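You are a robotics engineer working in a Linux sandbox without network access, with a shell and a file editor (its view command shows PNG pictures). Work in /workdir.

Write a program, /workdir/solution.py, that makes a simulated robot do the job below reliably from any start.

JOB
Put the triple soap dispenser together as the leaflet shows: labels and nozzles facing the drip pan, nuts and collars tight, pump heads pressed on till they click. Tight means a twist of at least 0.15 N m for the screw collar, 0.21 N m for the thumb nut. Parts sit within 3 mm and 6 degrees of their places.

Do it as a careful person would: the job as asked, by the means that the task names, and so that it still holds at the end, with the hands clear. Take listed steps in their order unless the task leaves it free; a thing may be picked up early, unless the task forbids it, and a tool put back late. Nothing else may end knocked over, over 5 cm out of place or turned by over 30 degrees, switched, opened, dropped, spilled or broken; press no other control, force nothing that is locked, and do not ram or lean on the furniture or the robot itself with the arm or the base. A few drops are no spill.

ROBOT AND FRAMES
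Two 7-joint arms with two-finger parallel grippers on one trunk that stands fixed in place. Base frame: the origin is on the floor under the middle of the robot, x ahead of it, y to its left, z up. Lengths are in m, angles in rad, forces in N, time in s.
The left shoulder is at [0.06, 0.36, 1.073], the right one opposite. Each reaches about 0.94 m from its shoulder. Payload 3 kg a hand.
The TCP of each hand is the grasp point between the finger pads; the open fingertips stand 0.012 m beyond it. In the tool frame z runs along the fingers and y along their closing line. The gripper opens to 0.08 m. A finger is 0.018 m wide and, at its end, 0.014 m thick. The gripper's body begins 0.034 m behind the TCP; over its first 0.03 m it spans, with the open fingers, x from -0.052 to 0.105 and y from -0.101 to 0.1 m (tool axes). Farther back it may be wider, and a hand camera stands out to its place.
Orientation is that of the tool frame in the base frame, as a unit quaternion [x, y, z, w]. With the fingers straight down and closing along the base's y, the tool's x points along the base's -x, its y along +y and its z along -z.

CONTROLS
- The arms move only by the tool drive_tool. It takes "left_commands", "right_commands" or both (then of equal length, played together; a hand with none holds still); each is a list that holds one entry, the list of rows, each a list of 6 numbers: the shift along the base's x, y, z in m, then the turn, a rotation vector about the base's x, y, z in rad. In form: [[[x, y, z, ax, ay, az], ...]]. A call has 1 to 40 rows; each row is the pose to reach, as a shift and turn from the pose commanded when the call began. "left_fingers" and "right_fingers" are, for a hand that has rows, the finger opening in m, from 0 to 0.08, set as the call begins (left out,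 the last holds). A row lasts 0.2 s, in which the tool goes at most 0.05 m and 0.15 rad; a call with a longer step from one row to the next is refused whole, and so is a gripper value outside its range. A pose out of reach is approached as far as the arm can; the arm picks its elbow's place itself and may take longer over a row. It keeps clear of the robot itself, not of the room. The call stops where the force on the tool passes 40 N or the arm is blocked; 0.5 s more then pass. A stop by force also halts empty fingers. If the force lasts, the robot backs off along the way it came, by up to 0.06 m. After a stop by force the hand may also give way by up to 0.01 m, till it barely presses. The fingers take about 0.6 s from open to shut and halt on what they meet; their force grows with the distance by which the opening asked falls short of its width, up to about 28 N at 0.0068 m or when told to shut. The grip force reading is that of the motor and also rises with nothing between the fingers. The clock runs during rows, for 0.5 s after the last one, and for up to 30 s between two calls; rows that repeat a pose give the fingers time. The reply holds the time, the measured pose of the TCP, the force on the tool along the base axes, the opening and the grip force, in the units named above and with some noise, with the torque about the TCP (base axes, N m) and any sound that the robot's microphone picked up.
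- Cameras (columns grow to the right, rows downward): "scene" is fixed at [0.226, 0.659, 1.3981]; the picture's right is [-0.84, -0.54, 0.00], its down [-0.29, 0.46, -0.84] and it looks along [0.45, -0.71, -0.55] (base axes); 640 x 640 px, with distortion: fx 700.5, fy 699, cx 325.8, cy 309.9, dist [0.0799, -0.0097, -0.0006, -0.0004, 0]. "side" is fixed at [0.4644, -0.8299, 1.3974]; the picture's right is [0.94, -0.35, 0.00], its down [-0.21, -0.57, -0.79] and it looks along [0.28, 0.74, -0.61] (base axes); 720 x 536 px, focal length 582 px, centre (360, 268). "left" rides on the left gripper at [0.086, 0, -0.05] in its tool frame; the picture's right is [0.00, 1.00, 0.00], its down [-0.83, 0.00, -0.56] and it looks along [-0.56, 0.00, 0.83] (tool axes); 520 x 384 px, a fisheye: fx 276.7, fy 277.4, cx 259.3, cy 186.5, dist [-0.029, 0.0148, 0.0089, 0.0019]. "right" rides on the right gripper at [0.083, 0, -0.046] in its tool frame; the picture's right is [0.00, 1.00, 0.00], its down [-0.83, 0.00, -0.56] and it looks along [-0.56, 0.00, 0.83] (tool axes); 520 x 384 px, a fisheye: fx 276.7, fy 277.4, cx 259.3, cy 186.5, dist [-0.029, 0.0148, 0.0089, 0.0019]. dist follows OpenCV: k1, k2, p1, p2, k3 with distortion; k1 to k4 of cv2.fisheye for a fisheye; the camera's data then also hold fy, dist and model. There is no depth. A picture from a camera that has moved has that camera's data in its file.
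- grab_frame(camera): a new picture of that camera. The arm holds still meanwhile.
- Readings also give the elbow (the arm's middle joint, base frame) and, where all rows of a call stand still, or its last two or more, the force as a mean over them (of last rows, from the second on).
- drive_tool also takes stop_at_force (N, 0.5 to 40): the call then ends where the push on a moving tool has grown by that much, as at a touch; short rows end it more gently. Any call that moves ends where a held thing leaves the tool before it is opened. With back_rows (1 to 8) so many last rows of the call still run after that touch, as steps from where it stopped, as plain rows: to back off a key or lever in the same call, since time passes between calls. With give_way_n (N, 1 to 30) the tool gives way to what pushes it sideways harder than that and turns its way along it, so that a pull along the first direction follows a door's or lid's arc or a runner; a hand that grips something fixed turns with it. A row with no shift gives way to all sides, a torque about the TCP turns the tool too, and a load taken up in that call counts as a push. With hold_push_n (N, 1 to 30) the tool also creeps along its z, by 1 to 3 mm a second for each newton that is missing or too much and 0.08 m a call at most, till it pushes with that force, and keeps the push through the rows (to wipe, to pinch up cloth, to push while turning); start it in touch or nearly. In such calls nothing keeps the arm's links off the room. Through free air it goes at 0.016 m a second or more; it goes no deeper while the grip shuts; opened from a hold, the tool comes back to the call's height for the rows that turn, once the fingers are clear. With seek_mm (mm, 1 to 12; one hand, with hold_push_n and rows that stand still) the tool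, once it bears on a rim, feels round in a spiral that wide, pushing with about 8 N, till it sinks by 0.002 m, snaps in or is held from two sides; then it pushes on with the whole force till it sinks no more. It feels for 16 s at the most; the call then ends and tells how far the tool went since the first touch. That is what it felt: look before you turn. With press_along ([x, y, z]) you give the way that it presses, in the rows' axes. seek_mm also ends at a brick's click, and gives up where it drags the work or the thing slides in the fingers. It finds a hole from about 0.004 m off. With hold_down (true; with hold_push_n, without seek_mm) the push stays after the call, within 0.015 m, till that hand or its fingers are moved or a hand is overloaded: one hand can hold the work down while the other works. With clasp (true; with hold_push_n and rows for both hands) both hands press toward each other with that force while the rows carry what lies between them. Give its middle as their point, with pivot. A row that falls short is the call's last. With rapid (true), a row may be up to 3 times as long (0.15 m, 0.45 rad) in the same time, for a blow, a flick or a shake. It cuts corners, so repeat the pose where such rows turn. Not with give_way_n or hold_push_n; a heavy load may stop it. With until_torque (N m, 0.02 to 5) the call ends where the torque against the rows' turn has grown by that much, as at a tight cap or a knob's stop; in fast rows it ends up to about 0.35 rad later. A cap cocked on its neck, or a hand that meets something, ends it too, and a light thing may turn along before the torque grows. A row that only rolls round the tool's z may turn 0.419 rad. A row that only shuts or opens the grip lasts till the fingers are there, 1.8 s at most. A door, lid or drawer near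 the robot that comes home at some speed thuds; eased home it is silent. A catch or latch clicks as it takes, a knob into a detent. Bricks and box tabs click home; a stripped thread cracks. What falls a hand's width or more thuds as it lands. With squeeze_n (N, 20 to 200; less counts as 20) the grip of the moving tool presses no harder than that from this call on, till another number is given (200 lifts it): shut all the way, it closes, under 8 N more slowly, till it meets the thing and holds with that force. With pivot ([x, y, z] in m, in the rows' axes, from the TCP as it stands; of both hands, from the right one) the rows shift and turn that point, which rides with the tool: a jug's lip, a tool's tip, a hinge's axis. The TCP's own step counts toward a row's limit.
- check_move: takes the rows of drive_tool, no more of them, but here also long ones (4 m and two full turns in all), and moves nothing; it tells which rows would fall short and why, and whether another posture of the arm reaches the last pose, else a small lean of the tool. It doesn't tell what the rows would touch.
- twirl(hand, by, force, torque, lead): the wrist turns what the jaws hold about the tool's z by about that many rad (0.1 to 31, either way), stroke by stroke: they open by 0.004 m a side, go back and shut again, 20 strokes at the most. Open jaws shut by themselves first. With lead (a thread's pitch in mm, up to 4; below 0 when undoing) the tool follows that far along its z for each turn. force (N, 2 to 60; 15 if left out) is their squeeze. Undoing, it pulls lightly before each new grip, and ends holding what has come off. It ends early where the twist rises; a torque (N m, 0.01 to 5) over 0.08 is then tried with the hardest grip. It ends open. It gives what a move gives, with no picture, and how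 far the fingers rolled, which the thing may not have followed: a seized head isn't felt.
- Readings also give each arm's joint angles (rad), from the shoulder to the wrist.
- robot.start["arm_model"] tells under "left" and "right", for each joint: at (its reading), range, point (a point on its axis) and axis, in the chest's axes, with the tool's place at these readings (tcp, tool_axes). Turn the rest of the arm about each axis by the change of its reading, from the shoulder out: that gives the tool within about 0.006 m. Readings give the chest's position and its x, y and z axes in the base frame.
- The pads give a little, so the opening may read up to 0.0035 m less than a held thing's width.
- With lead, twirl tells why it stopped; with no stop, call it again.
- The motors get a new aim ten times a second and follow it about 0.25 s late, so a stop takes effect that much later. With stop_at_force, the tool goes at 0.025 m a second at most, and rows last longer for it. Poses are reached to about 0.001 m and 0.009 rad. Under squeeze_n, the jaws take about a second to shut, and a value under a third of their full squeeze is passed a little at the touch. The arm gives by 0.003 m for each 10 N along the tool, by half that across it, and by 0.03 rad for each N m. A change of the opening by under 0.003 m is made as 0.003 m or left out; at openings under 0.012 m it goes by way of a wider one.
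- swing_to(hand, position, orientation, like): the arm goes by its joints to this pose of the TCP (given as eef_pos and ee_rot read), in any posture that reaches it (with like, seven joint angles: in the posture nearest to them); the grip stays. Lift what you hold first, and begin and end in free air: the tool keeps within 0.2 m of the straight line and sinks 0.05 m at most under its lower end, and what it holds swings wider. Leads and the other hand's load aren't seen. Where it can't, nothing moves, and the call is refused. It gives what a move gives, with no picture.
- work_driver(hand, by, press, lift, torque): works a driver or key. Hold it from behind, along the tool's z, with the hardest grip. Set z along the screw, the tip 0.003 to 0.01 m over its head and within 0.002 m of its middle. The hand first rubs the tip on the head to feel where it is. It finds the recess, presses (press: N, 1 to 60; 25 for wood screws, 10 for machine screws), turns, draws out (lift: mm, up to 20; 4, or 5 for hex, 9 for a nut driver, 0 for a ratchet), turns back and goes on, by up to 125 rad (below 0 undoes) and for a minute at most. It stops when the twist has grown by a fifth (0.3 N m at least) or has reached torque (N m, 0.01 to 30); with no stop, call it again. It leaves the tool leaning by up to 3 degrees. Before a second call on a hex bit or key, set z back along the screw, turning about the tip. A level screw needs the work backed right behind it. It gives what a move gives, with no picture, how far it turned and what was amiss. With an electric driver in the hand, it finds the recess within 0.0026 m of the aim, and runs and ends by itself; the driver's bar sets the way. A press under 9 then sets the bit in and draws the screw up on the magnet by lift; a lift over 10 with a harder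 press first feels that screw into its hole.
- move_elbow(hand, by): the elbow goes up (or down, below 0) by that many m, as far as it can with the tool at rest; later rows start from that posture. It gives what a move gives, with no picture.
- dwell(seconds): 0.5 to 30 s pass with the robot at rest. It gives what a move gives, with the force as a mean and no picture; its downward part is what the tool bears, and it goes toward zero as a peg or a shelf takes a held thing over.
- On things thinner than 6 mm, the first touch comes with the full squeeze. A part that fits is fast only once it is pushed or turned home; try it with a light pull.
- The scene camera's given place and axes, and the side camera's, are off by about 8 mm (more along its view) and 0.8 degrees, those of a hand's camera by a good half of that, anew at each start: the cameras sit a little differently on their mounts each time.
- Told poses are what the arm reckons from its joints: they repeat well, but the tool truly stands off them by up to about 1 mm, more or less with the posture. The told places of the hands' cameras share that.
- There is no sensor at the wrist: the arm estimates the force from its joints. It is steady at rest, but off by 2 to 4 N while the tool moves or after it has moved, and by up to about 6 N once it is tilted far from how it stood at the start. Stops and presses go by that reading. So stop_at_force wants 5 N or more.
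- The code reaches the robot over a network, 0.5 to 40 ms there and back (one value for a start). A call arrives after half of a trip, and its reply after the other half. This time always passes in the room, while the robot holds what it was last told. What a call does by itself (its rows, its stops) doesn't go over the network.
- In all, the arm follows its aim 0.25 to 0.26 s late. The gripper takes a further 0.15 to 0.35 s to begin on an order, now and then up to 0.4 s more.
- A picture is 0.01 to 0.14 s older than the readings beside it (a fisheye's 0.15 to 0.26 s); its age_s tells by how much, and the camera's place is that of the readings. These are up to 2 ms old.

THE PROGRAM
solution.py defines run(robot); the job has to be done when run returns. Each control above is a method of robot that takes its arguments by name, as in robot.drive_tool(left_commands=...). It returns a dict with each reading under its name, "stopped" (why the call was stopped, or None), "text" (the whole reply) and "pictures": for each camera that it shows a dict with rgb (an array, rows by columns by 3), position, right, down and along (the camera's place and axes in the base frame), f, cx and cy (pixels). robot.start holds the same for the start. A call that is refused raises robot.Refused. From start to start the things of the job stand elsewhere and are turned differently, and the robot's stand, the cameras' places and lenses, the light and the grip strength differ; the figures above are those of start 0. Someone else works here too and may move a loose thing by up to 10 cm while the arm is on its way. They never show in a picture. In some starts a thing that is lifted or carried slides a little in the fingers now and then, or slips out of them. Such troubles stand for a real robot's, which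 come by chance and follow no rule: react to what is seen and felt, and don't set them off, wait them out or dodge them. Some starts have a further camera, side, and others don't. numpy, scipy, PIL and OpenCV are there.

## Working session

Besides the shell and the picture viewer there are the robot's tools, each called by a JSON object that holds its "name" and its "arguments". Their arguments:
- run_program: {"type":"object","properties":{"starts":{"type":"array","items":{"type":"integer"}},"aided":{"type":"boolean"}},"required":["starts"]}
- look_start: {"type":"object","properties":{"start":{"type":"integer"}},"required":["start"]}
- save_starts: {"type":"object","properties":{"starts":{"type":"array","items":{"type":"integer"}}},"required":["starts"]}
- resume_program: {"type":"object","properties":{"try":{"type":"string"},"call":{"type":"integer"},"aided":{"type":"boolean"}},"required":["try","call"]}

Start 0 reads:
t: 0.0
left_eef_pos: [0.4072, 0.0528, 1.092]
left_ee_rot: [0.0, 1.0, 0.0, 0.0]
left_ft_force: [-0.1, 0.0, 0.1]
left_ft_torque: [0.0, -0.01, 0.0]
left_width: 0.08
left_grip_force: 0.1
left_joint angles: [0.555, -0.271, 0.157, 2.309, 0.047, 1.101, 0.686]
left_elbow: [0.0479, 0.352, 1.3991]
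right_eef_pos: [0.4316, -0.2917, 1.1014]
right_ee_rot: [0.0, 1.0, 0.001, -0.001]
right_ft_force: [-0.1, 0.0, 0.0]
right_ft_torque: [0.0, -0.01, -0.01]
right_width: 0.08
right_grip_force: 0.0
right_joint angles: [0.093, -0.553, 0.08, 2.531, 0.047, 1.164, 0.141]
right_elbow: [-0.036, -0.3619, 1.3849]
chest position: [0.0, 0.0, 1.073]
chest axes: [[1.0, 0.0, 0.0], [0.0, 1.0, 0.0], [0.0, 0.0, 1.0]]
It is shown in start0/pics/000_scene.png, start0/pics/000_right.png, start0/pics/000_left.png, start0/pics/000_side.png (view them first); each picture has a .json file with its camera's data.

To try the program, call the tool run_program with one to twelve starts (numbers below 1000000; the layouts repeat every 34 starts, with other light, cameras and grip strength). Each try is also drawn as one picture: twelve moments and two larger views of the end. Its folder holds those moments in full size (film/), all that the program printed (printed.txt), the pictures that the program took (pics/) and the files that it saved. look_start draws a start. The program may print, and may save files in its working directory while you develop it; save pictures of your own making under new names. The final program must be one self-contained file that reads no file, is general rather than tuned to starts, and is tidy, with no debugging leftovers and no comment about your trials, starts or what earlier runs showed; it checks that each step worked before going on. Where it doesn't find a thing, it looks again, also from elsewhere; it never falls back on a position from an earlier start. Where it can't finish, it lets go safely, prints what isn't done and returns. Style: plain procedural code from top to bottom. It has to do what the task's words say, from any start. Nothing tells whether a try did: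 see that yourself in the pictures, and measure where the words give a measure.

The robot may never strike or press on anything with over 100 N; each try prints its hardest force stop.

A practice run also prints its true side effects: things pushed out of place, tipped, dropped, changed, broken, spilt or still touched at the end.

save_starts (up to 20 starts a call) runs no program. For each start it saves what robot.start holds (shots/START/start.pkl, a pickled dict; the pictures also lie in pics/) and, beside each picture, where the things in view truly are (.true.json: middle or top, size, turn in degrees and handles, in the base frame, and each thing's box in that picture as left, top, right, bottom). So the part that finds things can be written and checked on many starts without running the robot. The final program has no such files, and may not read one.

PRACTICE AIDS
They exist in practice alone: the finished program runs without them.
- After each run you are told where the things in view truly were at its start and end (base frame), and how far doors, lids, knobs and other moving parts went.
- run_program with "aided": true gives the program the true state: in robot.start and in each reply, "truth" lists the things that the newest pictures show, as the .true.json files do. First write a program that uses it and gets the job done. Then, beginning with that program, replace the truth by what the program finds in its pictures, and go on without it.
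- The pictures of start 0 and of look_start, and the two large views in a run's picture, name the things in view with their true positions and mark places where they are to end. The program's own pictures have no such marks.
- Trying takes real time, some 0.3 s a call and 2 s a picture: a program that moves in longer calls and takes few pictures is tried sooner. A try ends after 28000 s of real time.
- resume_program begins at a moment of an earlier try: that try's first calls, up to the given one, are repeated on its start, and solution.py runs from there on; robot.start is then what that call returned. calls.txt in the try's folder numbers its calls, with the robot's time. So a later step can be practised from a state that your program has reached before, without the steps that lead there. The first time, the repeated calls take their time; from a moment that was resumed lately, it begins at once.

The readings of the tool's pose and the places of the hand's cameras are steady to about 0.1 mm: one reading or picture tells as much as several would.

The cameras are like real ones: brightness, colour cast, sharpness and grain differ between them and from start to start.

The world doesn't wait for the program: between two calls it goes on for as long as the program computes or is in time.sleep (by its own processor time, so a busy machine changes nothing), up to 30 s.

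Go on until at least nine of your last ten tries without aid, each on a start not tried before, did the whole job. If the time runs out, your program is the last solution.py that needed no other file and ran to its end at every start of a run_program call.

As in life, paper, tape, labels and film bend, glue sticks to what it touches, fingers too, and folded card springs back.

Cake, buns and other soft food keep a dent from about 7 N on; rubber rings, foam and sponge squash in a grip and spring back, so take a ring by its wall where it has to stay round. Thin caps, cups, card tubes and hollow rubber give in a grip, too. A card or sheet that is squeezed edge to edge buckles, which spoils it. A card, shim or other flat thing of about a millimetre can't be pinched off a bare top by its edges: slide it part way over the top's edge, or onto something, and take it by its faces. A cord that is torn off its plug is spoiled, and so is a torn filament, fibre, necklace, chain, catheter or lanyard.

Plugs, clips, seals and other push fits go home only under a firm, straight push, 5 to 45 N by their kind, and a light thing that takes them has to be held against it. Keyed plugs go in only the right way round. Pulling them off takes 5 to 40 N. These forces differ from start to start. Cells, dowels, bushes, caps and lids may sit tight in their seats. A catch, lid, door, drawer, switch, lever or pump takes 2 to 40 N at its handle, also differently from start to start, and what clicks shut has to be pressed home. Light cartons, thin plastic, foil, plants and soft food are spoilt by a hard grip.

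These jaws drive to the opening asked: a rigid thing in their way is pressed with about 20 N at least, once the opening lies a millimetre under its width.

```bash
cd /workdir && ls -laR . | head -60 && nproc && free -g && python3 -c "import numpy, scipy, cv2, PIL, sys; print(sys.version, numpy.__version__, scipy.__version__, cv2.__version__)"; cat start0/pics/*.json
```

```text
.:
total 16
drwxr-xr-x  4 agent agent 4096 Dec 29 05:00 .
drwxr-xr-x 22 root  root  4096 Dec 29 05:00 ..
drwxr-xr-x  2 agent agent 4096 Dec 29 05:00 pics
drwxr-xr-x  3 agent agent 4096 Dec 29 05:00 start0

./pics:
total 8
drwxr-xr-x 2 agent agent 4096 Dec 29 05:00 .
drwxr-xr-x 4 agent agent 4096 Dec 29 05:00 ..

./start0:
total 12
drwxr-xr-x 3 agent agent 4096 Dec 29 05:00 .
drwxr-xr-x 4 agent agent 4096 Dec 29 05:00 ..
drwxr-xr-x 2 agent agent 4096 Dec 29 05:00 pics

./start0/pics:
total 2016
drwxr-xr-x 2 agent agent   4096 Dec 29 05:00 .
drwxr-xr-x 3 agent agent   4096 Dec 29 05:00 ..
-rw-r--r-- 1 agent agent    271 Jan  1  1970 000_left.json
-rw-r--r-- 1 agent agent 340562 Jan  1  1970 000_left.png
-rw-r--r-- 1 agent agent    269 Jan  1  1970 000_right.json
-rw-r--r-- 1 agent agent 333208 Jan  1  1970 000_right.png
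-rw-r--r-- 1 agent agent    276 Jan  1  1970 000_scene.json
-rw-r--r-- 1 agent agent 644553 Jan  1  1970 000_scene.png
-rw-r--r-- 1 agent agent    199 Jan  1  1970 000_side.json
-rw-r--r-- 1 agent agent 712222 Jan  1  1970 000_side.png
2
               total        used        free      shared  buff/cache   available
Mem:               3           0           3           0           0           3
Swap:              0           0           0
3.13.15 (main, Aug  5 2026, 12:25:43) [GCC 15.3.0] 2.3.5 1.16.1 4.12.0
{"position": [0.3214, 0.0527, 1.1427], "right": [0.0018, 1.0, 0.0008], "down": [0.8275, -0.0019, 0.5615], "along": [0.5615, -0.0003, -0.8275], "f": 276.7, "cx": 259.3, "cy": 186.5, "fy": 277.4, "dist": [-0.029, 0.0148, 0.0089, 0.0019], "model": "fisheye", "age_s": 0.193}{"position": [0.3485, -0.2919, 1.148], "right": [0.0024, 1.0, 0.0019], "down": [0.8281, -0.003, 0.5607], "along": [0.5607, 0.0003, -0.8281], "f": 276.7, "cx": 259.3, "cy": 186.5, "fy": 277.4, "dist": [-0.029, 0.0148, 0.0089, 0.0019], "model": "fisheye", "age_s": 0.192}{"position": [0.226, 0.659, 1.3981], "right": [-0.8436, -0.537, 0.0], "down": [-0.2928, 0.4599, -0.8383], "along": [0.4502, -0.7072, -0.5452], "f": 700.5, "cx": 325.8, "cy": 309.9, "fy": 699.0, "dist": [0.0799, -0.0097, -0.0006, -0.0004, 0], "model": "radial", "age_s": 0.111}{"position": [0.4644, -0.8299, 1.3974], "right": [0.9369, -0.3497, 0.0], "down": [-0.2132, -0.5713, -0.7926], "along": [0.2771, 0.7426, -0.6098], "f": 582.1, "cx": 360.0, "cy": 268.0, "age_s": 0.089}
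```

View /workdir/start0/pics/000_scene.png

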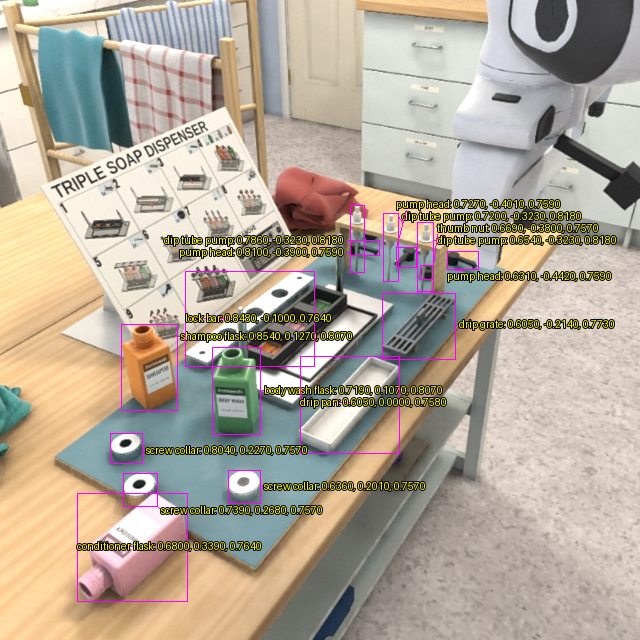

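View /workdir/start0/pics/000_right.png

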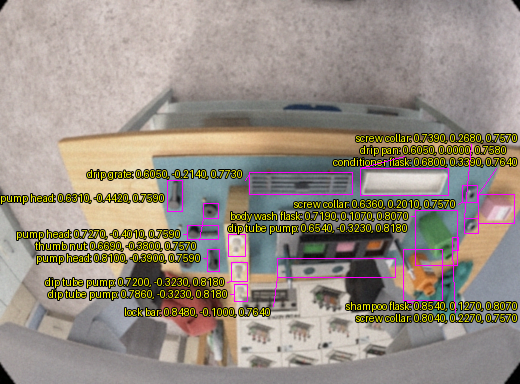

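View /workdir/start0/pics/000_left.png

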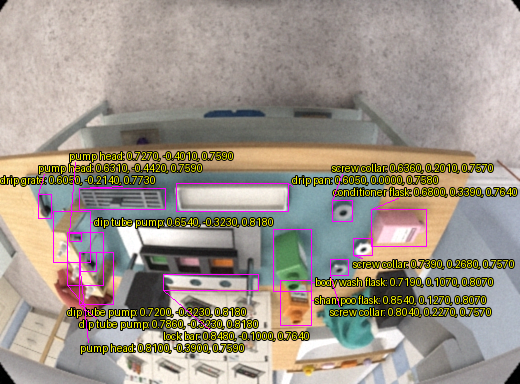

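View /workdir/start0/pics/000_side.png

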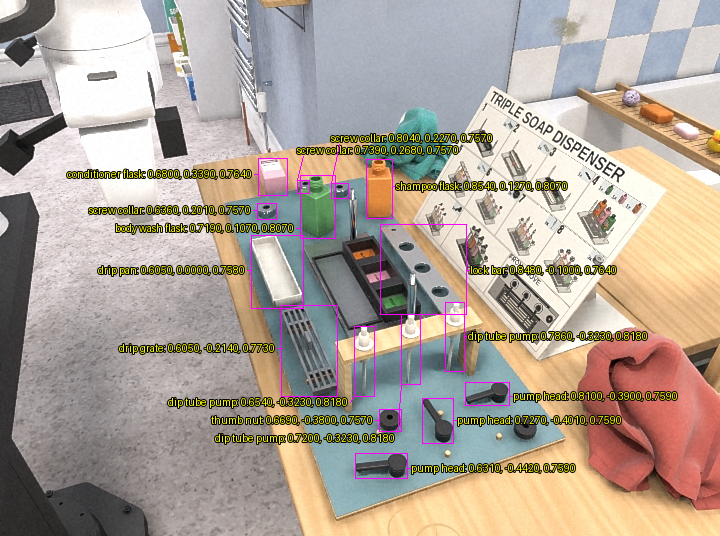

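{"name": "save_starts", "arguments": {"starts": [0,1,2,3,4,5,6,7,8,9,10,11,12,13,14,15,16,17,18,19]}}

```text
shots/0: start.pkl, pics/000_scene.true.json, pics/000_right.true.json, pics/000_left.true.json, pics/000_side.true.json
shots/1: start.pkl, pics/000_scene.true.json, pics/000_right.true.json, pics/000_left.true.json, pics/000_side.true.json
shots/2: start.pkl, pics/000_scene.true.json, pics/000_right.true.json, pics/000_left.true.json, pics/000_side.true.json
shots/3: start.pkl, pics/000_scene.true.json, pics/000_right.true.json, pics/000_left.true.json, pics/000_side.true.json
shots/4: start.pkl, pics/000_scene.true.json, pics/000_right.true.json, pics/000_left.true.json, pics/000_side.true.json
shots/5: start.pkl, pics/000_scene.true.json, pics/000_right.true.json, pics/000_left.true.json, pics/000_side.true.json
shots/6: start.pkl, pics/000_scene.true.json, pics/000_right.true.json, pics/000_left.true.json, pics/000_side.true.json
shots/7: start.pkl, pics/000_scene.true.json, pics/000_right.true.json, pics/000_left.true.json, pics/000_side.true.json
shots/8: start.pkl, pics/000_scene.true.json, pics/000_right.true.json, pics/000_left.true.json, pics/000_side.true.json
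shots/9: start.pkl, pics/000_scene.true.json, pics/000_right.true.json, pics/000_left.true.json, pics/000_side.true.json
shots/10: start.pkl, pics/000_scene.true.json, pics/000_right.true.json, pics/000_left.true.json, pics/000_side.true.json
shots/11: start.pkl, pics/000_scene.true.json, pics/000_right.true.json, pics/000_left.true.json, pics/000_side.true.json
shots/12: start.pkl, pics/000_scene.true.json, pics/000_right.true.json, pics/000_left.true.json, pics/000_side.true.json
shots/13: start.pkl, pics/000_scene.true.json, pics/000_right.true.json, pics/000_left.true.json, pics/000_side.true.json
shots/14: start.pkl, pics/000_scene.true.json, pics/000_right.true.json, pics/000_left.true.json, pics/000_side.true.json
shots/15: start.pkl, pics/000_scene.true.json, pics/000_right.true.json, pics/000_left.true.json, pics/000_side.true.json
shots/16: start.pkl, pics/000_scene.true.json, pics/000_right.true.json, pics/000_left.true.json, pics/000_side.true.json
shots/17: start.pkl, pics/000_scene.true.json, pics/000_right.true.json, pics/000_left.true.json, pics/000_side.true.json
shots/18: start.pkl, pics/000_scene.true.json, pics/000_right.true.json, pics/000_left.true.json, pics/000_side.true.json
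shots/19: start.pkl, pics/000_scene.true.json, pics/000_right.true.json, pics/000_left.true.json, pics/000_side.true.json
```

```bash
cd /workdir && ls -R shots/0 shots/1; for c in scene side left right; do echo == $c; cat shots/0/pics/000_$c.true.json; echo; done; python3 -c "
import pickle
d=pickle.load(open('shots/0/start.pkl','rb'))
for k,v in d.items():
    if k=='pictures':
        for c,p in v.items(): print(c,{a:(b.shape if hasattr(b,'shape') else b) for a,b in p.items()})
    else: print(k,repr(v))
"
```

```text
shots/0:
pics
start.pkl

shots/0/pics:
000_left.json
000_left.png
000_left.true.json
000_right.json
000_right.png
000_right.true.json
000_scene.json
000_scene.png
000_scene.true.json
000_side.json
000_side.png
000_side.true.json

shots/1:
pics
start.pkl

shots/1/pics:
000_left.json
000_left.png
000_left.true.json
000_right.json
000_right.png
000_right.true.json
000_scene.json
000_scene.png
000_scene.true.json
000_side.json
000_side.png
000_side.true.json
== scene
{"time_s": 0.0, "things": [{"name": "shampoo flask", "centre": [0.854, 0.127, 0.807], "size": [0.048, 0.048, 0.116], "yaw": -107.0, "tilt": 0, "foot_top_z": [0.749, 0.865], "box": [121, 324, 177, 410]}, {"name": "dip tube pump", "centre": [0.654, -0.323, 0.818], "size": [0.026, 0.025, 0.13], "yaw": -90.0, "tilt": 0, "foot_top_z": [0.753, 0.883], "box": [417, 222, 433, 291]}, {"name": "conditioner flask", "centre": [0.68, 0.339, 0.764], "size": [0.048, 0.048, 0.116], "yaw": -4.0, "tilt": 90, "foot_top_z": [0.74, 0.788], "box": [77, 493, 187, 601]}, {"name": "dip tube pump", "centre": [0.72, -0.323, 0.818], "size": [0.026, 0.025, 0.13], "yaw": -90.0, "tilt": 0, "foot_top_z": [0.753, 0.883], "box": [383, 213, 398, 281]}, {"name": "body wash flask", "centre": [0.719, 0.107, 0.807], "size": [0.048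, 0.048, 0.116], "yaw": -154.0, "tilt": 0, "foot_top_z": [0.749, 0.865], "box": [212, 347, 260, 434]}, {"name": "dip tube pump", "centre": [0.786, -0.323, 0.818], "size": [0.026, 0.025, 0.13], "yaw": -90.0, "tilt": 0, "foot_top_z": [0.753, 0.883], "box": [350, 205, 364, 272]}, {"name": "lock bar", "centre": [0.848, -0.1, 0.764], "size": [0.29, 0.044, 0.006], "yaw": -90.0, "tilt": 0, "foot_top_z": [0.761, 0.767], "box": [185, 271, 314, 366]}, {"name": "drip pan", "centre": [0.605, 0.0, 0.758], "size": [0.19, 0.049, 0.018], "yaw": -90.0, "tilt": 0, "foot_top_z": [0.749, 0.767], "box": [300, 356, 399, 453]}, {"name": "drip grate", "centre": [0.605, -0.214, 0.773], "size": [0.181, 0.04, 0.028], "yaw": -90.0, "tilt": 0, "foot_top_z": [0.759, 0.787], "box": [382, 293, 455, 359]}, {"name": "screw collar", "centre": [0.636, 0.201, 0.757], "size": [0.036, 0.034, 0.017], "yaw": -60.0, "tilt": 0, "foot_top_z": [0.749, 0.766], "box": [228, 470, 260, 503]}, {"name": "pump head", "centre": [0.631, -0.442, 0.759], "size": [0.024, 0.064, 0.02], "yaw": -103.0, "tilt": 0, "foot_top_z": [0.749, 0.77], "box": [447, 251, 478, 269]}, {"name": "screw collar", "centre": [0.739, 0.268, 0.757], "size": [0.036, 0.034, 0.017], "yaw": 119.0, "tilt": 0, "foot_top_z": [0.749, 0.766], "box": [123, 473, 157, 506]}, {"name": "pump head", "centre": [0.727, -0.401, 0.759], "size": [0.024, 0.064, 0.02], "yaw": -177.0, "tilt": 0, "foot_top_z": [0.749, 0.77], "box": [396, 247, 416, 267]}, {"name": "screw collar", "centre": [0.804, 0.227, 0.757], "size": [0.036, 0.034, 0.017], "yaw": -163.0, "tilt": 0, "foot_top_z": [0.749, 0.766], "box": [110, 433, 142, 463]}, {"name": "pump head", "centre": [0.81, -0.39, 0.759], "size": [0.024, 0.064, 0.02], "yaw": -90.0, "tilt": 0, "foot_top_z": [0.749, 0.77], "box": [350,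 240, 379, 255]}, {"name": "thumb nut", "centre": [0.669, -0.38, 0.757], "size": [0.028, 0.027, 0.017], "yaw": 27.0, "tilt": 0, "foot_top_z": [0.749, 0.766], "box": [420, 265, 433, 279]}]}
== side
{"time_s": 0.0, "things": [{"name": "shampoo flask", "centre": [0.854, 0.127, 0.807], "size": [0.048, 0.048, 0.116], "yaw": -107.0, "tilt": 0, "foot_top_z": [0.749, 0.865], "box": [366, 159, 392, 218]}, {"name": "dip tube pump", "centre": [0.654, -0.323, 0.818], "size": [0.026, 0.025, 0.13], "yaw": -90.0, "tilt": 0, "foot_top_z": [0.753, 0.883], "box": [354, 326, 374, 396]}, {"name": "conditioner flask", "centre": [0.68, 0.339, 0.764], "size": [0.048, 0.048, 0.116], "yaw": -4.0, "tilt": 90, "foot_top_z": [0.74, 0.788], "box": [258, 158, 287, 195]}, {"name": "dip tube pump", "centre": [0.72, -0.323, 0.818], "size": [0.026, 0.025, 0.13], "yaw": -90.0, "tilt": 0, "foot_top_z": [0.753, 0.883], "box": [401, 314, 420, 384]}, {"name": "body wash flask", "centre": [0.719, 0.107, 0.807], "size": [0.048, 0.048, 0.116], "yaw": -154.0, "tilt": 0, "foot_top_z": [0.749, 0.865], "box": [300, 175, 335, 238]}, {"name": "dip tube pump", "centre": [0.786, -0.323, 0.818], "size": [0.026, 0.025, 0.13], "yaw": -90.0, "tilt": 0, "foot_top_z": [0.753, 0.883], "box": [445, 302, 464, 371]}, {"name": "lock bar", "centre": [0.848, -0.1, 0.764], "size": [0.29, 0.044, 0.006], "yaw": -90.0, "tilt": 0, "foot_top_z": [0.761, 0.767], "box": [380, 224, 466, 314]}, {"name": "drip pan", "centre": [0.605, 0.0, 0.758], "size": [0.19, 0.049, 0.018], "yaw": -90.0, "tilt": 0, "foot_top_z": [0.749, 0.767], "box": [251, 235, 303, 308]}, {"name": "drip grate", "centre": [0.605, -0.214, 0.773], "size": [0.181, 0.04, 0.028], "yaw": -90.0, "tilt": 0, "foot_top_z": [0.759, 0.787], "box": [281, 305, 337, 396]}, {"name": "screw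 collar", "centre": [0.636, 0.201, 0.757], "size": [0.036, 0.034, 0.017], "yaw": -60.0, "tilt": 0, "foot_top_z": [0.749, 0.766], "box": [257, 203, 276, 219]}, {"name": "pump head", "centre": [0.631, -0.442, 0.759], "size": [0.024, 0.064, 0.02], "yaw": -103.0, "tilt": 0, "foot_top_z": [0.749, 0.77], "box": [355, 453, 407, 478]}, {"name": "screw collar", "centre": [0.739, 0.268, 0.757], "size": [0.036, 0.034, 0.017], "yaw": 119.0, "tilt": 0, "foot_top_z": [0.749, 0.766], "box": [297, 180, 309, 193]}, {"name": "pump head", "centre": [0.727, -0.401, 0.759], "size": [0.024, 0.064, 0.02], "yaw": -177.0, "tilt": 0, "foot_top_z": [0.749, 0.77], "box": [422, 398, 453, 443]}, {"name": "screw collar", "centre": [0.804, 0.227, 0.757], "size": [0.036, 0.034, 0.017], "yaw": -163.0, "tilt": 0, "foot_top_z": [0.749, 0.766], "box": [331, 183, 348, 198]}, {"name": "pump head", "centre": [0.81, -0.39, 0.759], "size": [0.024, 0.064, 0.02], "yaw": -90.0, "tilt": 0, "foot_top_z": [0.749, 0.77], "box": [465, 382, 509, 405]}, {"name": "thumb nut", "centre": [0.669, -0.38, 0.757], "size": [0.028, 0.027, 0.017], "yaw": 27.0, "tilt": 0, "foot_top_z": [0.749, 0.766], "box": [379, 409, 401, 431]}]}
== left
{"time_s": 0.0, "things": [{"name": "shampoo flask", "centre": [0.854, 0.127, 0.807], "size": [0.048, 0.048, 0.116], "yaw": -107.0, "tilt": 0, "foot_top_z": [0.749, 0.865], "box": [280, 280, 311, 325]}, {"name": "dip tube pump", "centre": [0.654, -0.323, 0.818], "size": [0.026, 0.025, 0.13], "yaw": -90.0, "tilt": 0, "foot_top_z": [0.753, 0.883], "box": [53, 211, 90, 262]}, {"name": "conditioner flask", "centre": [0.68, 0.339, 0.764], "size": [0.048, 0.048, 0.116], "yaw": -4.0, "tilt": 90, "foot_top_z": [0.74, 0.788], "box": [371, 209, 426, 246]}, {"name": "dip tube pump", "centre": [0.72, -0.323,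 0.818], "size": [0.026, 0.025, 0.13], "yaw": -90.0, "tilt": 0, "foot_top_z": [0.753, 0.883], "box": [67, 232, 103, 285]}, {"name": "body wash flask", "centre": [0.719, 0.107, 0.807], "size": [0.048, 0.048, 0.116], "yaw": -154.0, "tilt": 0, "foot_top_z": [0.749, 0.865], "box": [273, 229, 311, 291]}, {"name": "dip tube pump", "centre": [0.786, -0.323, 0.818], "size": [0.026, 0.025, 0.13], "yaw": -90.0, "tilt": 0, "foot_top_z": [0.753, 0.883], "box": [79, 252, 113, 304]}, {"name": "lock bar", "centre": [0.848, -0.1, 0.764], "size": [0.29, 0.044, 0.006], "yaw": -90.0, "tilt": 0, "foot_top_z": [0.761, 0.767], "box": [163, 274, 258, 290]}, {"name": "drip pan", "centre": [0.605, 0.0, 0.758], "size": [0.19, 0.049, 0.018], "yaw": -90.0, "tilt": 0, "foot_top_z": [0.749, 0.767], "box": [176, 183, 288, 211]}, {"name": "drip grate", "centre": [0.605, -0.214, 0.773], "size": [0.181, 0.04, 0.028], "yaw": -90.0, "tilt": 0, "foot_top_z": [0.759, 0.787], "box": [79, 188, 165, 209]}, {"name": "screw collar", "centre": [0.636, 0.201, 0.757], "size": [0.036, 0.034, 0.017], "yaw": -60.0, "tilt": 0, "foot_top_z": [0.749, 0.766], "box": [332, 200, 352, 221]}, {"name": "pump head", "centre": [0.631, -0.442, 0.759], "size": [0.024, 0.064, 0.02], "yaw": -103.0, "tilt": 0, "foot_top_z": [0.749, 0.77], "box": [38, 194, 51, 218]}, {"name": "screw collar", "centre": [0.739, 0.268, 0.757], "size": [0.036, 0.034, 0.017], "yaw": 119.0, "tilt": 0, "foot_top_z": [0.749, 0.766], "box": [353, 238, 372, 255]}, {"name": "pump head", "centre": [0.727, -0.401, 0.759], "size": [0.024, 0.064, 0.02], "yaw": -177.0, "tilt": 0, "foot_top_z": [0.749, 0.77], "box": [69, 233, 81, 241]}, {"name": "screw collar", "centre": [0.804, 0.227, 0.757], "size": [0.036, 0.034, 0.017], "yaw": -163.0, "tilt": 0, "foot_top_z": [0.749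, 0.766], "box": [330, 259, 348, 275]}, {"name": "pump head", "centre": [0.81, -0.39, 0.759], "size": [0.024, 0.064, 0.02], "yaw": -90.0, "tilt": 0, "foot_top_z": [0.749, 0.77], "box": [80, 252, 96, 271]}, {"name": "thumb nut", "centre": [0.669, -0.38, 0.757], "size": [0.028, 0.027, 0.017], "yaw": 27.0, "tilt": 0, "foot_top_z": [0.749, 0.766]}]}
== right
{"time_s": 0.0, "things": [{"name": "shampoo flask", "centre": [0.854, 0.127, 0.807], "size": [0.048, 0.048, 0.116], "yaw": -107.0, "tilt": 0, "foot_top_z": [0.749, 0.865], "box": [403, 249, 442, 300]}, {"name": "dip tube pump", "centre": [0.654, -0.323, 0.818], "size": [0.026, 0.025, 0.13], "yaw": -90.0, "tilt": 0, "foot_top_z": [0.753, 0.883], "box": [228, 234, 245, 256]}, {"name": "conditioner flask", "centre": [0.68, 0.339, 0.764], "size": [0.048, 0.048, 0.116], "yaw": -4.0, "tilt": 90, "foot_top_z": [0.74, 0.788], "box": [478, 194, 514, 223]}, {"name": "dip tube pump", "centre": [0.72, -0.323, 0.818], "size": [0.026, 0.025, 0.13], "yaw": -90.0, "tilt": 0, "foot_top_z": [0.753, 0.883], "box": [231, 262, 247, 281]}, {"name": "body wash flask", "centre": [0.719, 0.107, 0.807], "size": [0.048, 0.048, 0.116], "yaw": -154.0, "tilt": 0, "foot_top_z": [0.749, 0.865], "box": [415, 210, 457, 265]}, {"name": "dip tube pump", "centre": [0.786, -0.323, 0.818], "size": [0.026, 0.025, 0.13], "yaw": -90.0, "tilt": 0, "foot_top_z": [0.753, 0.883], "box": [234, 284, 247, 301]}, {"name": "lock bar", "centre": [0.848, -0.1, 0.764], "size": [0.29, 0.044, 0.006], "yaw": -90.0, "tilt": 0, "foot_top_z": [0.761, 0.767], "box": [277, 258, 395, 277]}, {"name": "drip pan", "centre": [0.605, 0.0, 0.758], "size": [0.19, 0.049, 0.018], "yaw": -90.0, "tilt": 0, "foot_top_z": [0.749, 0.767], "box": [360, 168, 448, 195]}, {"name": "drip grate", "centre":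 [0.605, -0.214, 0.773], "size": [0.181, 0.04, 0.028], "yaw": -90.0, "tilt": 0, "foot_top_z": [0.759, 0.787], "box": [249, 172, 352, 194]}, {"name": "screw collar", "centre": [0.636, 0.201, 0.757], "size": [0.036, 0.034, 0.017], "yaw": -60.0, "tilt": 0, "foot_top_z": [0.749, 0.766], "box": [462, 185, 477, 202]}, {"name": "pump head", "centre": [0.631, -0.442, 0.759], "size": [0.024, 0.064, 0.02], "yaw": -103.0, "tilt": 0, "foot_top_z": [0.749, 0.77], "box": [167, 180, 182, 211]}, {"name": "screw collar", "centre": [0.739, 0.268, 0.757], "size": [0.036, 0.034, 0.017], "yaw": 119.0, "tilt": 0, "foot_top_z": [0.749, 0.766], "box": [464, 218, 478, 233]}, {"name": "pump head", "centre": [0.727, -0.401, 0.759], "size": [0.024, 0.064, 0.02], "yaw": -177.0, "tilt": 0, "foot_top_z": [0.749, 0.77], "box": [187, 225, 218, 239]}, {"name": "screw collar", "centre": [0.804, 0.227, 0.757], "size": [0.036, 0.034, 0.017], "yaw": -163.0, "tilt": 0, "foot_top_z": [0.749, 0.766], "box": [452, 237, 458, 250]}, {"name": "pump head", "centre": [0.81, -0.39, 0.759], "size": [0.024, 0.064, 0.02], "yaw": -90.0, "tilt": 0, "foot_top_z": [0.749, 0.77], "box": [207, 249, 219, 271]}, {"name": "thumb nut", "centre": [0.669, -0.38, 0.757], "size": [0.028, 0.027, 0.017], "yaw": 27.0, "tilt": 0, "foot_top_z": [0.749, 0.766], "box": [203, 203, 218, 218]}]}
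stopped None
text 't: 0.0\nleft_eef_pos: [0.4072, 0.0528, 1.092]\nleft_ee_rot: [0.0, 1.0, 0.0, 0.0]\nleft_ft_force: [-0.1, 0.0, 0.1]\nleft_ft_torque: [0.0, -0.01, 0.0]\nleft_width: 0.08\nleft_grip_force: 0.1\nleft_joint angles: [0.555, -0.271, 0.157, 2.309, 0.047, 1.101, 0.686]\nleft_elbow: [0.0479, 0.352, 1.3991]\nright_eef_pos: [0.4316, -0.2917, 1.1014]\nright_ee_rot: [0.0, 1.0, 0.001, -0.001]\nright_ft_force: [-0.1, 0.0, 0.0]\nright_ft_torque: [0.0, -0.01, -0.01]\nright_width: 0.08\nright_grip_force: 0.0\nright_joint angles: [0.093, -0.553, 0.08, 2.531, 0.047, 1.164, 0.141]\nright_elbow: [-0.036, -0.3619, 1.3849]\nchest position: [0.0, 0.0, 1.073]\nchest axes: [[1.0, 0.0, 0.0], [0.0, 1.0, 0.0], [0.0, 0.0, 1.0]]'
t 0.0
left_eef_pos [0.4072, 0.0528, 1.092]
left_ee_rot [0.0, 1.0, 0.0, 0.0]
left_ft_force [-0.1, 0.0, 0.1]
left_ft_torque [0.0, -0.01, 0.0]
left_width 0.08
left_grip_force 0.1
left_joint angles [0.555, -0.271, 0.157, 2.309, 0.047, 1.101, 0.686]
left_elbow [0.0479, 0.352, 1.3991]
right_eef_pos [0.4316, -0.2917, 1.1014]
right_ee_rot [0.0, 1.0, 0.001, -0.001]
right_ft_force [-0.1, 0.0, 0.0]
right_ft_torque [0.0, -0.01, -0.01]
right_width 0.08
right_grip_force 0.0
right_joint angles [0.093, -0.553, 0.08, 2.531, 0.047, 1.164, 0.141]
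right_elbow [-0.036, -0.3619, 1.3849]
chest position [0.0, 0.0, 1.073]
chest axes [[1.0, 0.0, 0.0], [0.0, 1.0, 0.0], [0.0, 0.0, 1.0]]
scene {'position': (3,), 'right': (3,), 'down': (3,), 'along': (3,), 'f': 700.5, 'cx': 325.8, 'cy': 309.9, 'fy': 699.0, 'dist': (5,), 'model': 'radial', 'age_s': 0.111, 'rgb': (640, 640, 3)}
right {'position': (3,), 'right': (3,), 'down': (3,), 'along': (3,), 'f': 276.7, 'cx': 259.3, 'cy': 186.5, 'fy': 277.4, 'dist': (4,), 'model': 'fisheye', 'age_s': 0.192, 'rgb': (384, 520, 3)}
left {'position': (3,), 'right': (3,), 'down': (3,), 'along': (3,), 'f': 276.7, 'cx': 259.3, 'cy': 186.5, 'fy': 277.4, 'dist': (4,), 'model': 'fisheye', 'age_s': 0.193, 'rgb': (384, 520, 3)}
side {'position': (3,), 'right': (3,), 'down': (3,), 'along': (3,), 'f': 582.1, 'cx': 360.0, 'cy': 268.0, 'age_s': 0.089, 'rgb': (536, 720, 3)}
arm_model {'left': {'at': [0.55571, -0.27122, 0.15795, 2.30855, 0.04765, 1.10183, 0.68609], 'range': [[-2.86234, 2.86234], [-1.72788, 1.72788], [-2.86234, 2.86234], [0.10472, 3.03687], [-2.86234, 2.86234], [-0.57596, 3.12414], [-3.64774, 2.07694]], 'point': [[0.06, 0.36, 0.0], [0.06, 0.36, 0.0], [-0.0119, 0.4047, 0.3044], [0.0479, 0.3522, 0.3263], [0.3392, 0.1085, 0.2261], [0.3392, 0.1085, 0.2261], [0.4072, 0.0528, 0.1191]], 'axis': [[0.0, 0.0, -1.0], [0.5275, 0.8496, 0.0], [0.2276, -0.1413, -0.9634], [0.6496, 0.7591, 0.0421], [-0.6898, 0.5653, 0.4523], [0.6337, 0.7736, -0.0004], [0.0005, 0.0001, 1.0]], 'slides': [False, False, False, False, False, False, False], 'tcp': [0.4072, 0.0528, 0.0191], 'tool_axes': [[-1.0, 0.0002, 0.0005], [0.0002, 1.0, -0.0001], [-0.0005, -0.0001, -1.0]]}, 'right': {'at': [0.09163, -0.55275, 0.07976, 2.52985, 0.04677, 1.16448, 0.14172], 'range': [[-2.86234, 2.86234], [-1.72788, 1.72788], [-2.86234, 2.86234],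 [0.10472, 3.03687], [-2.86234, 2.86234], [-0.57596, 3.12414], [-3.64774, 2.07694]], 'point': [[0.06, -0.36, 0.0], [0.06, -0.36, 0.0], [-0.1052, -0.3752, 0.269], [-0.0361, -0.3622, 0.3121], [0.3447, -0.3042, 0.2356], [0.3447, -0.3042, 0.2356], [0.4317, -0.2917, 0.1285]], 'axis': [[0.0, 0.0, 1.0], [-0.0915, 0.9958, 0.0], [-0.5228, -0.0481, 0.8511], [-0.1588, 0.9864, -0.0419], [0.909, 0.1295, -0.3963], [-0.1406, 0.9901, 0.0011], [-0.0013, 0.0009, -1.0]], 'slides': [False, False, False, False, False, False, False], 'tcp': [0.4316, -0.2916, 0.0285], 'tool_axes': [[-1.0, 0.0007, 0.0013], [0.0007, 1.0, 0.0009], [-0.0013, 0.0009, -1.0]]}}
```

{"name": "save_starts", "arguments": {"starts": [20,21,22,23,24,25,26,27,28,29,30,31,32,33]}}

```text
shots/20: start.pkl, pics/000_scene.true.json, pics/000_right.true.json, pics/000_left.true.json, pics/000_side.true.json
shots/21: start.pkl, pics/000_scene.true.json, pics/000_right.true.json, pics/000_left.true.json, pics/000_side.true.json
shots/22: start.pkl, pics/000_scene.true.json, pics/000_right.true.json, pics/000_left.true.json, pics/000_side.true.json
shots/23: start.pkl, pics/000_scene.true.json, pics/000_right.true.json, pics/000_left.true.json, pics/000_side.true.json
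shots/24: start.pkl, pics/000_scene.true.json, pics/000_right.true.json, pics/000_left.true.json, pics/000_side.true.json
shots/25: start.pkl, pics/000_scene.true.json, pics/000_right.true.json, pics/000_left.true.json, pics/000_side.true.json
shots/26: start.pkl, pics/000_scene.true.json, pics/000_right.true.json, pics/000_left.true.json, pics/000_side.true.json
shots/27: start.pkl, pics/000_scene.true.json, pics/000_right.true.json, pics/000_left.true.json, pics/000_side.true.json
shots/28: start.pkl, pics/000_scene.true.json, pics/000_right.true.json, pics/000_left.true.json, pics/000_side.true.json
shots/29: start.pkl, pics/000_scene.true.json, pics/000_right.true.json, pics/000_left.true.json, pics/000_side.true.json
shots/30: start.pkl, pics/000_scene.true.json, pics/000_right.true.json, pics/000_left.true.json, pics/000_side.true.json
shots/31: start.pkl, pics/000_scene.true.json, pics/000_right.true.json, pics/000_left.true.json, pics/000_side.true.json
shots/32: start.pkl, pics/000_scene.true.json, pics/000_right.true.json, pics/000_left.true.json, pics/000_side.true.json
shots/33: start.pkl, pics/000_scene.true.json, pics/000_right.true.json, pics/000_left.true.json, pics/000_side.true.json
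```

```bash
cd /workdir && mkdir -p v && python3 -c "
import cv2, numpy as np, os
ims=[cv2.imread(f'shots/{i}/pics/000_scene.png') for i in range(20)]
print([i.shape for i in ims])
for k in range(0,20,6):
    L=[cv2.resize(i,(640,640)) for i in ims[k:k+6]]
    while len(L)<6: L.append(np.zeros((640,640,3),np.uint8))
    cv2.imwrite(f'v/m{k}.png',np.vstack([np.hstack(L[:3]),np.hstack(L[3:])]))
a=cv2.imread('shots/0/pics/000_scene.png')[90:390,20:320]
cv2.imwrite('v/leaf.png',cv2.resize(a,None,fx=4,fy=4,interpolation=cv2.INTER_CUBIC))
"
```

```text
[(640, 640, 3), (640, 640, 3), (640, 640, 3), (640, 640, 3), (640, 640, 3), (640, 640, 3), (640, 640, 3), (640, 640, 3), (640, 640, 3), (640, 640, 3), (640, 640, 3), (640, 640, 3), (640, 640, 3), (640, 640, 3), (640, 640, 3), (640, 640, 3), (640, 640, 3), (640, 640, 3), (640, 640, 3), (640, 640, 3)]
```

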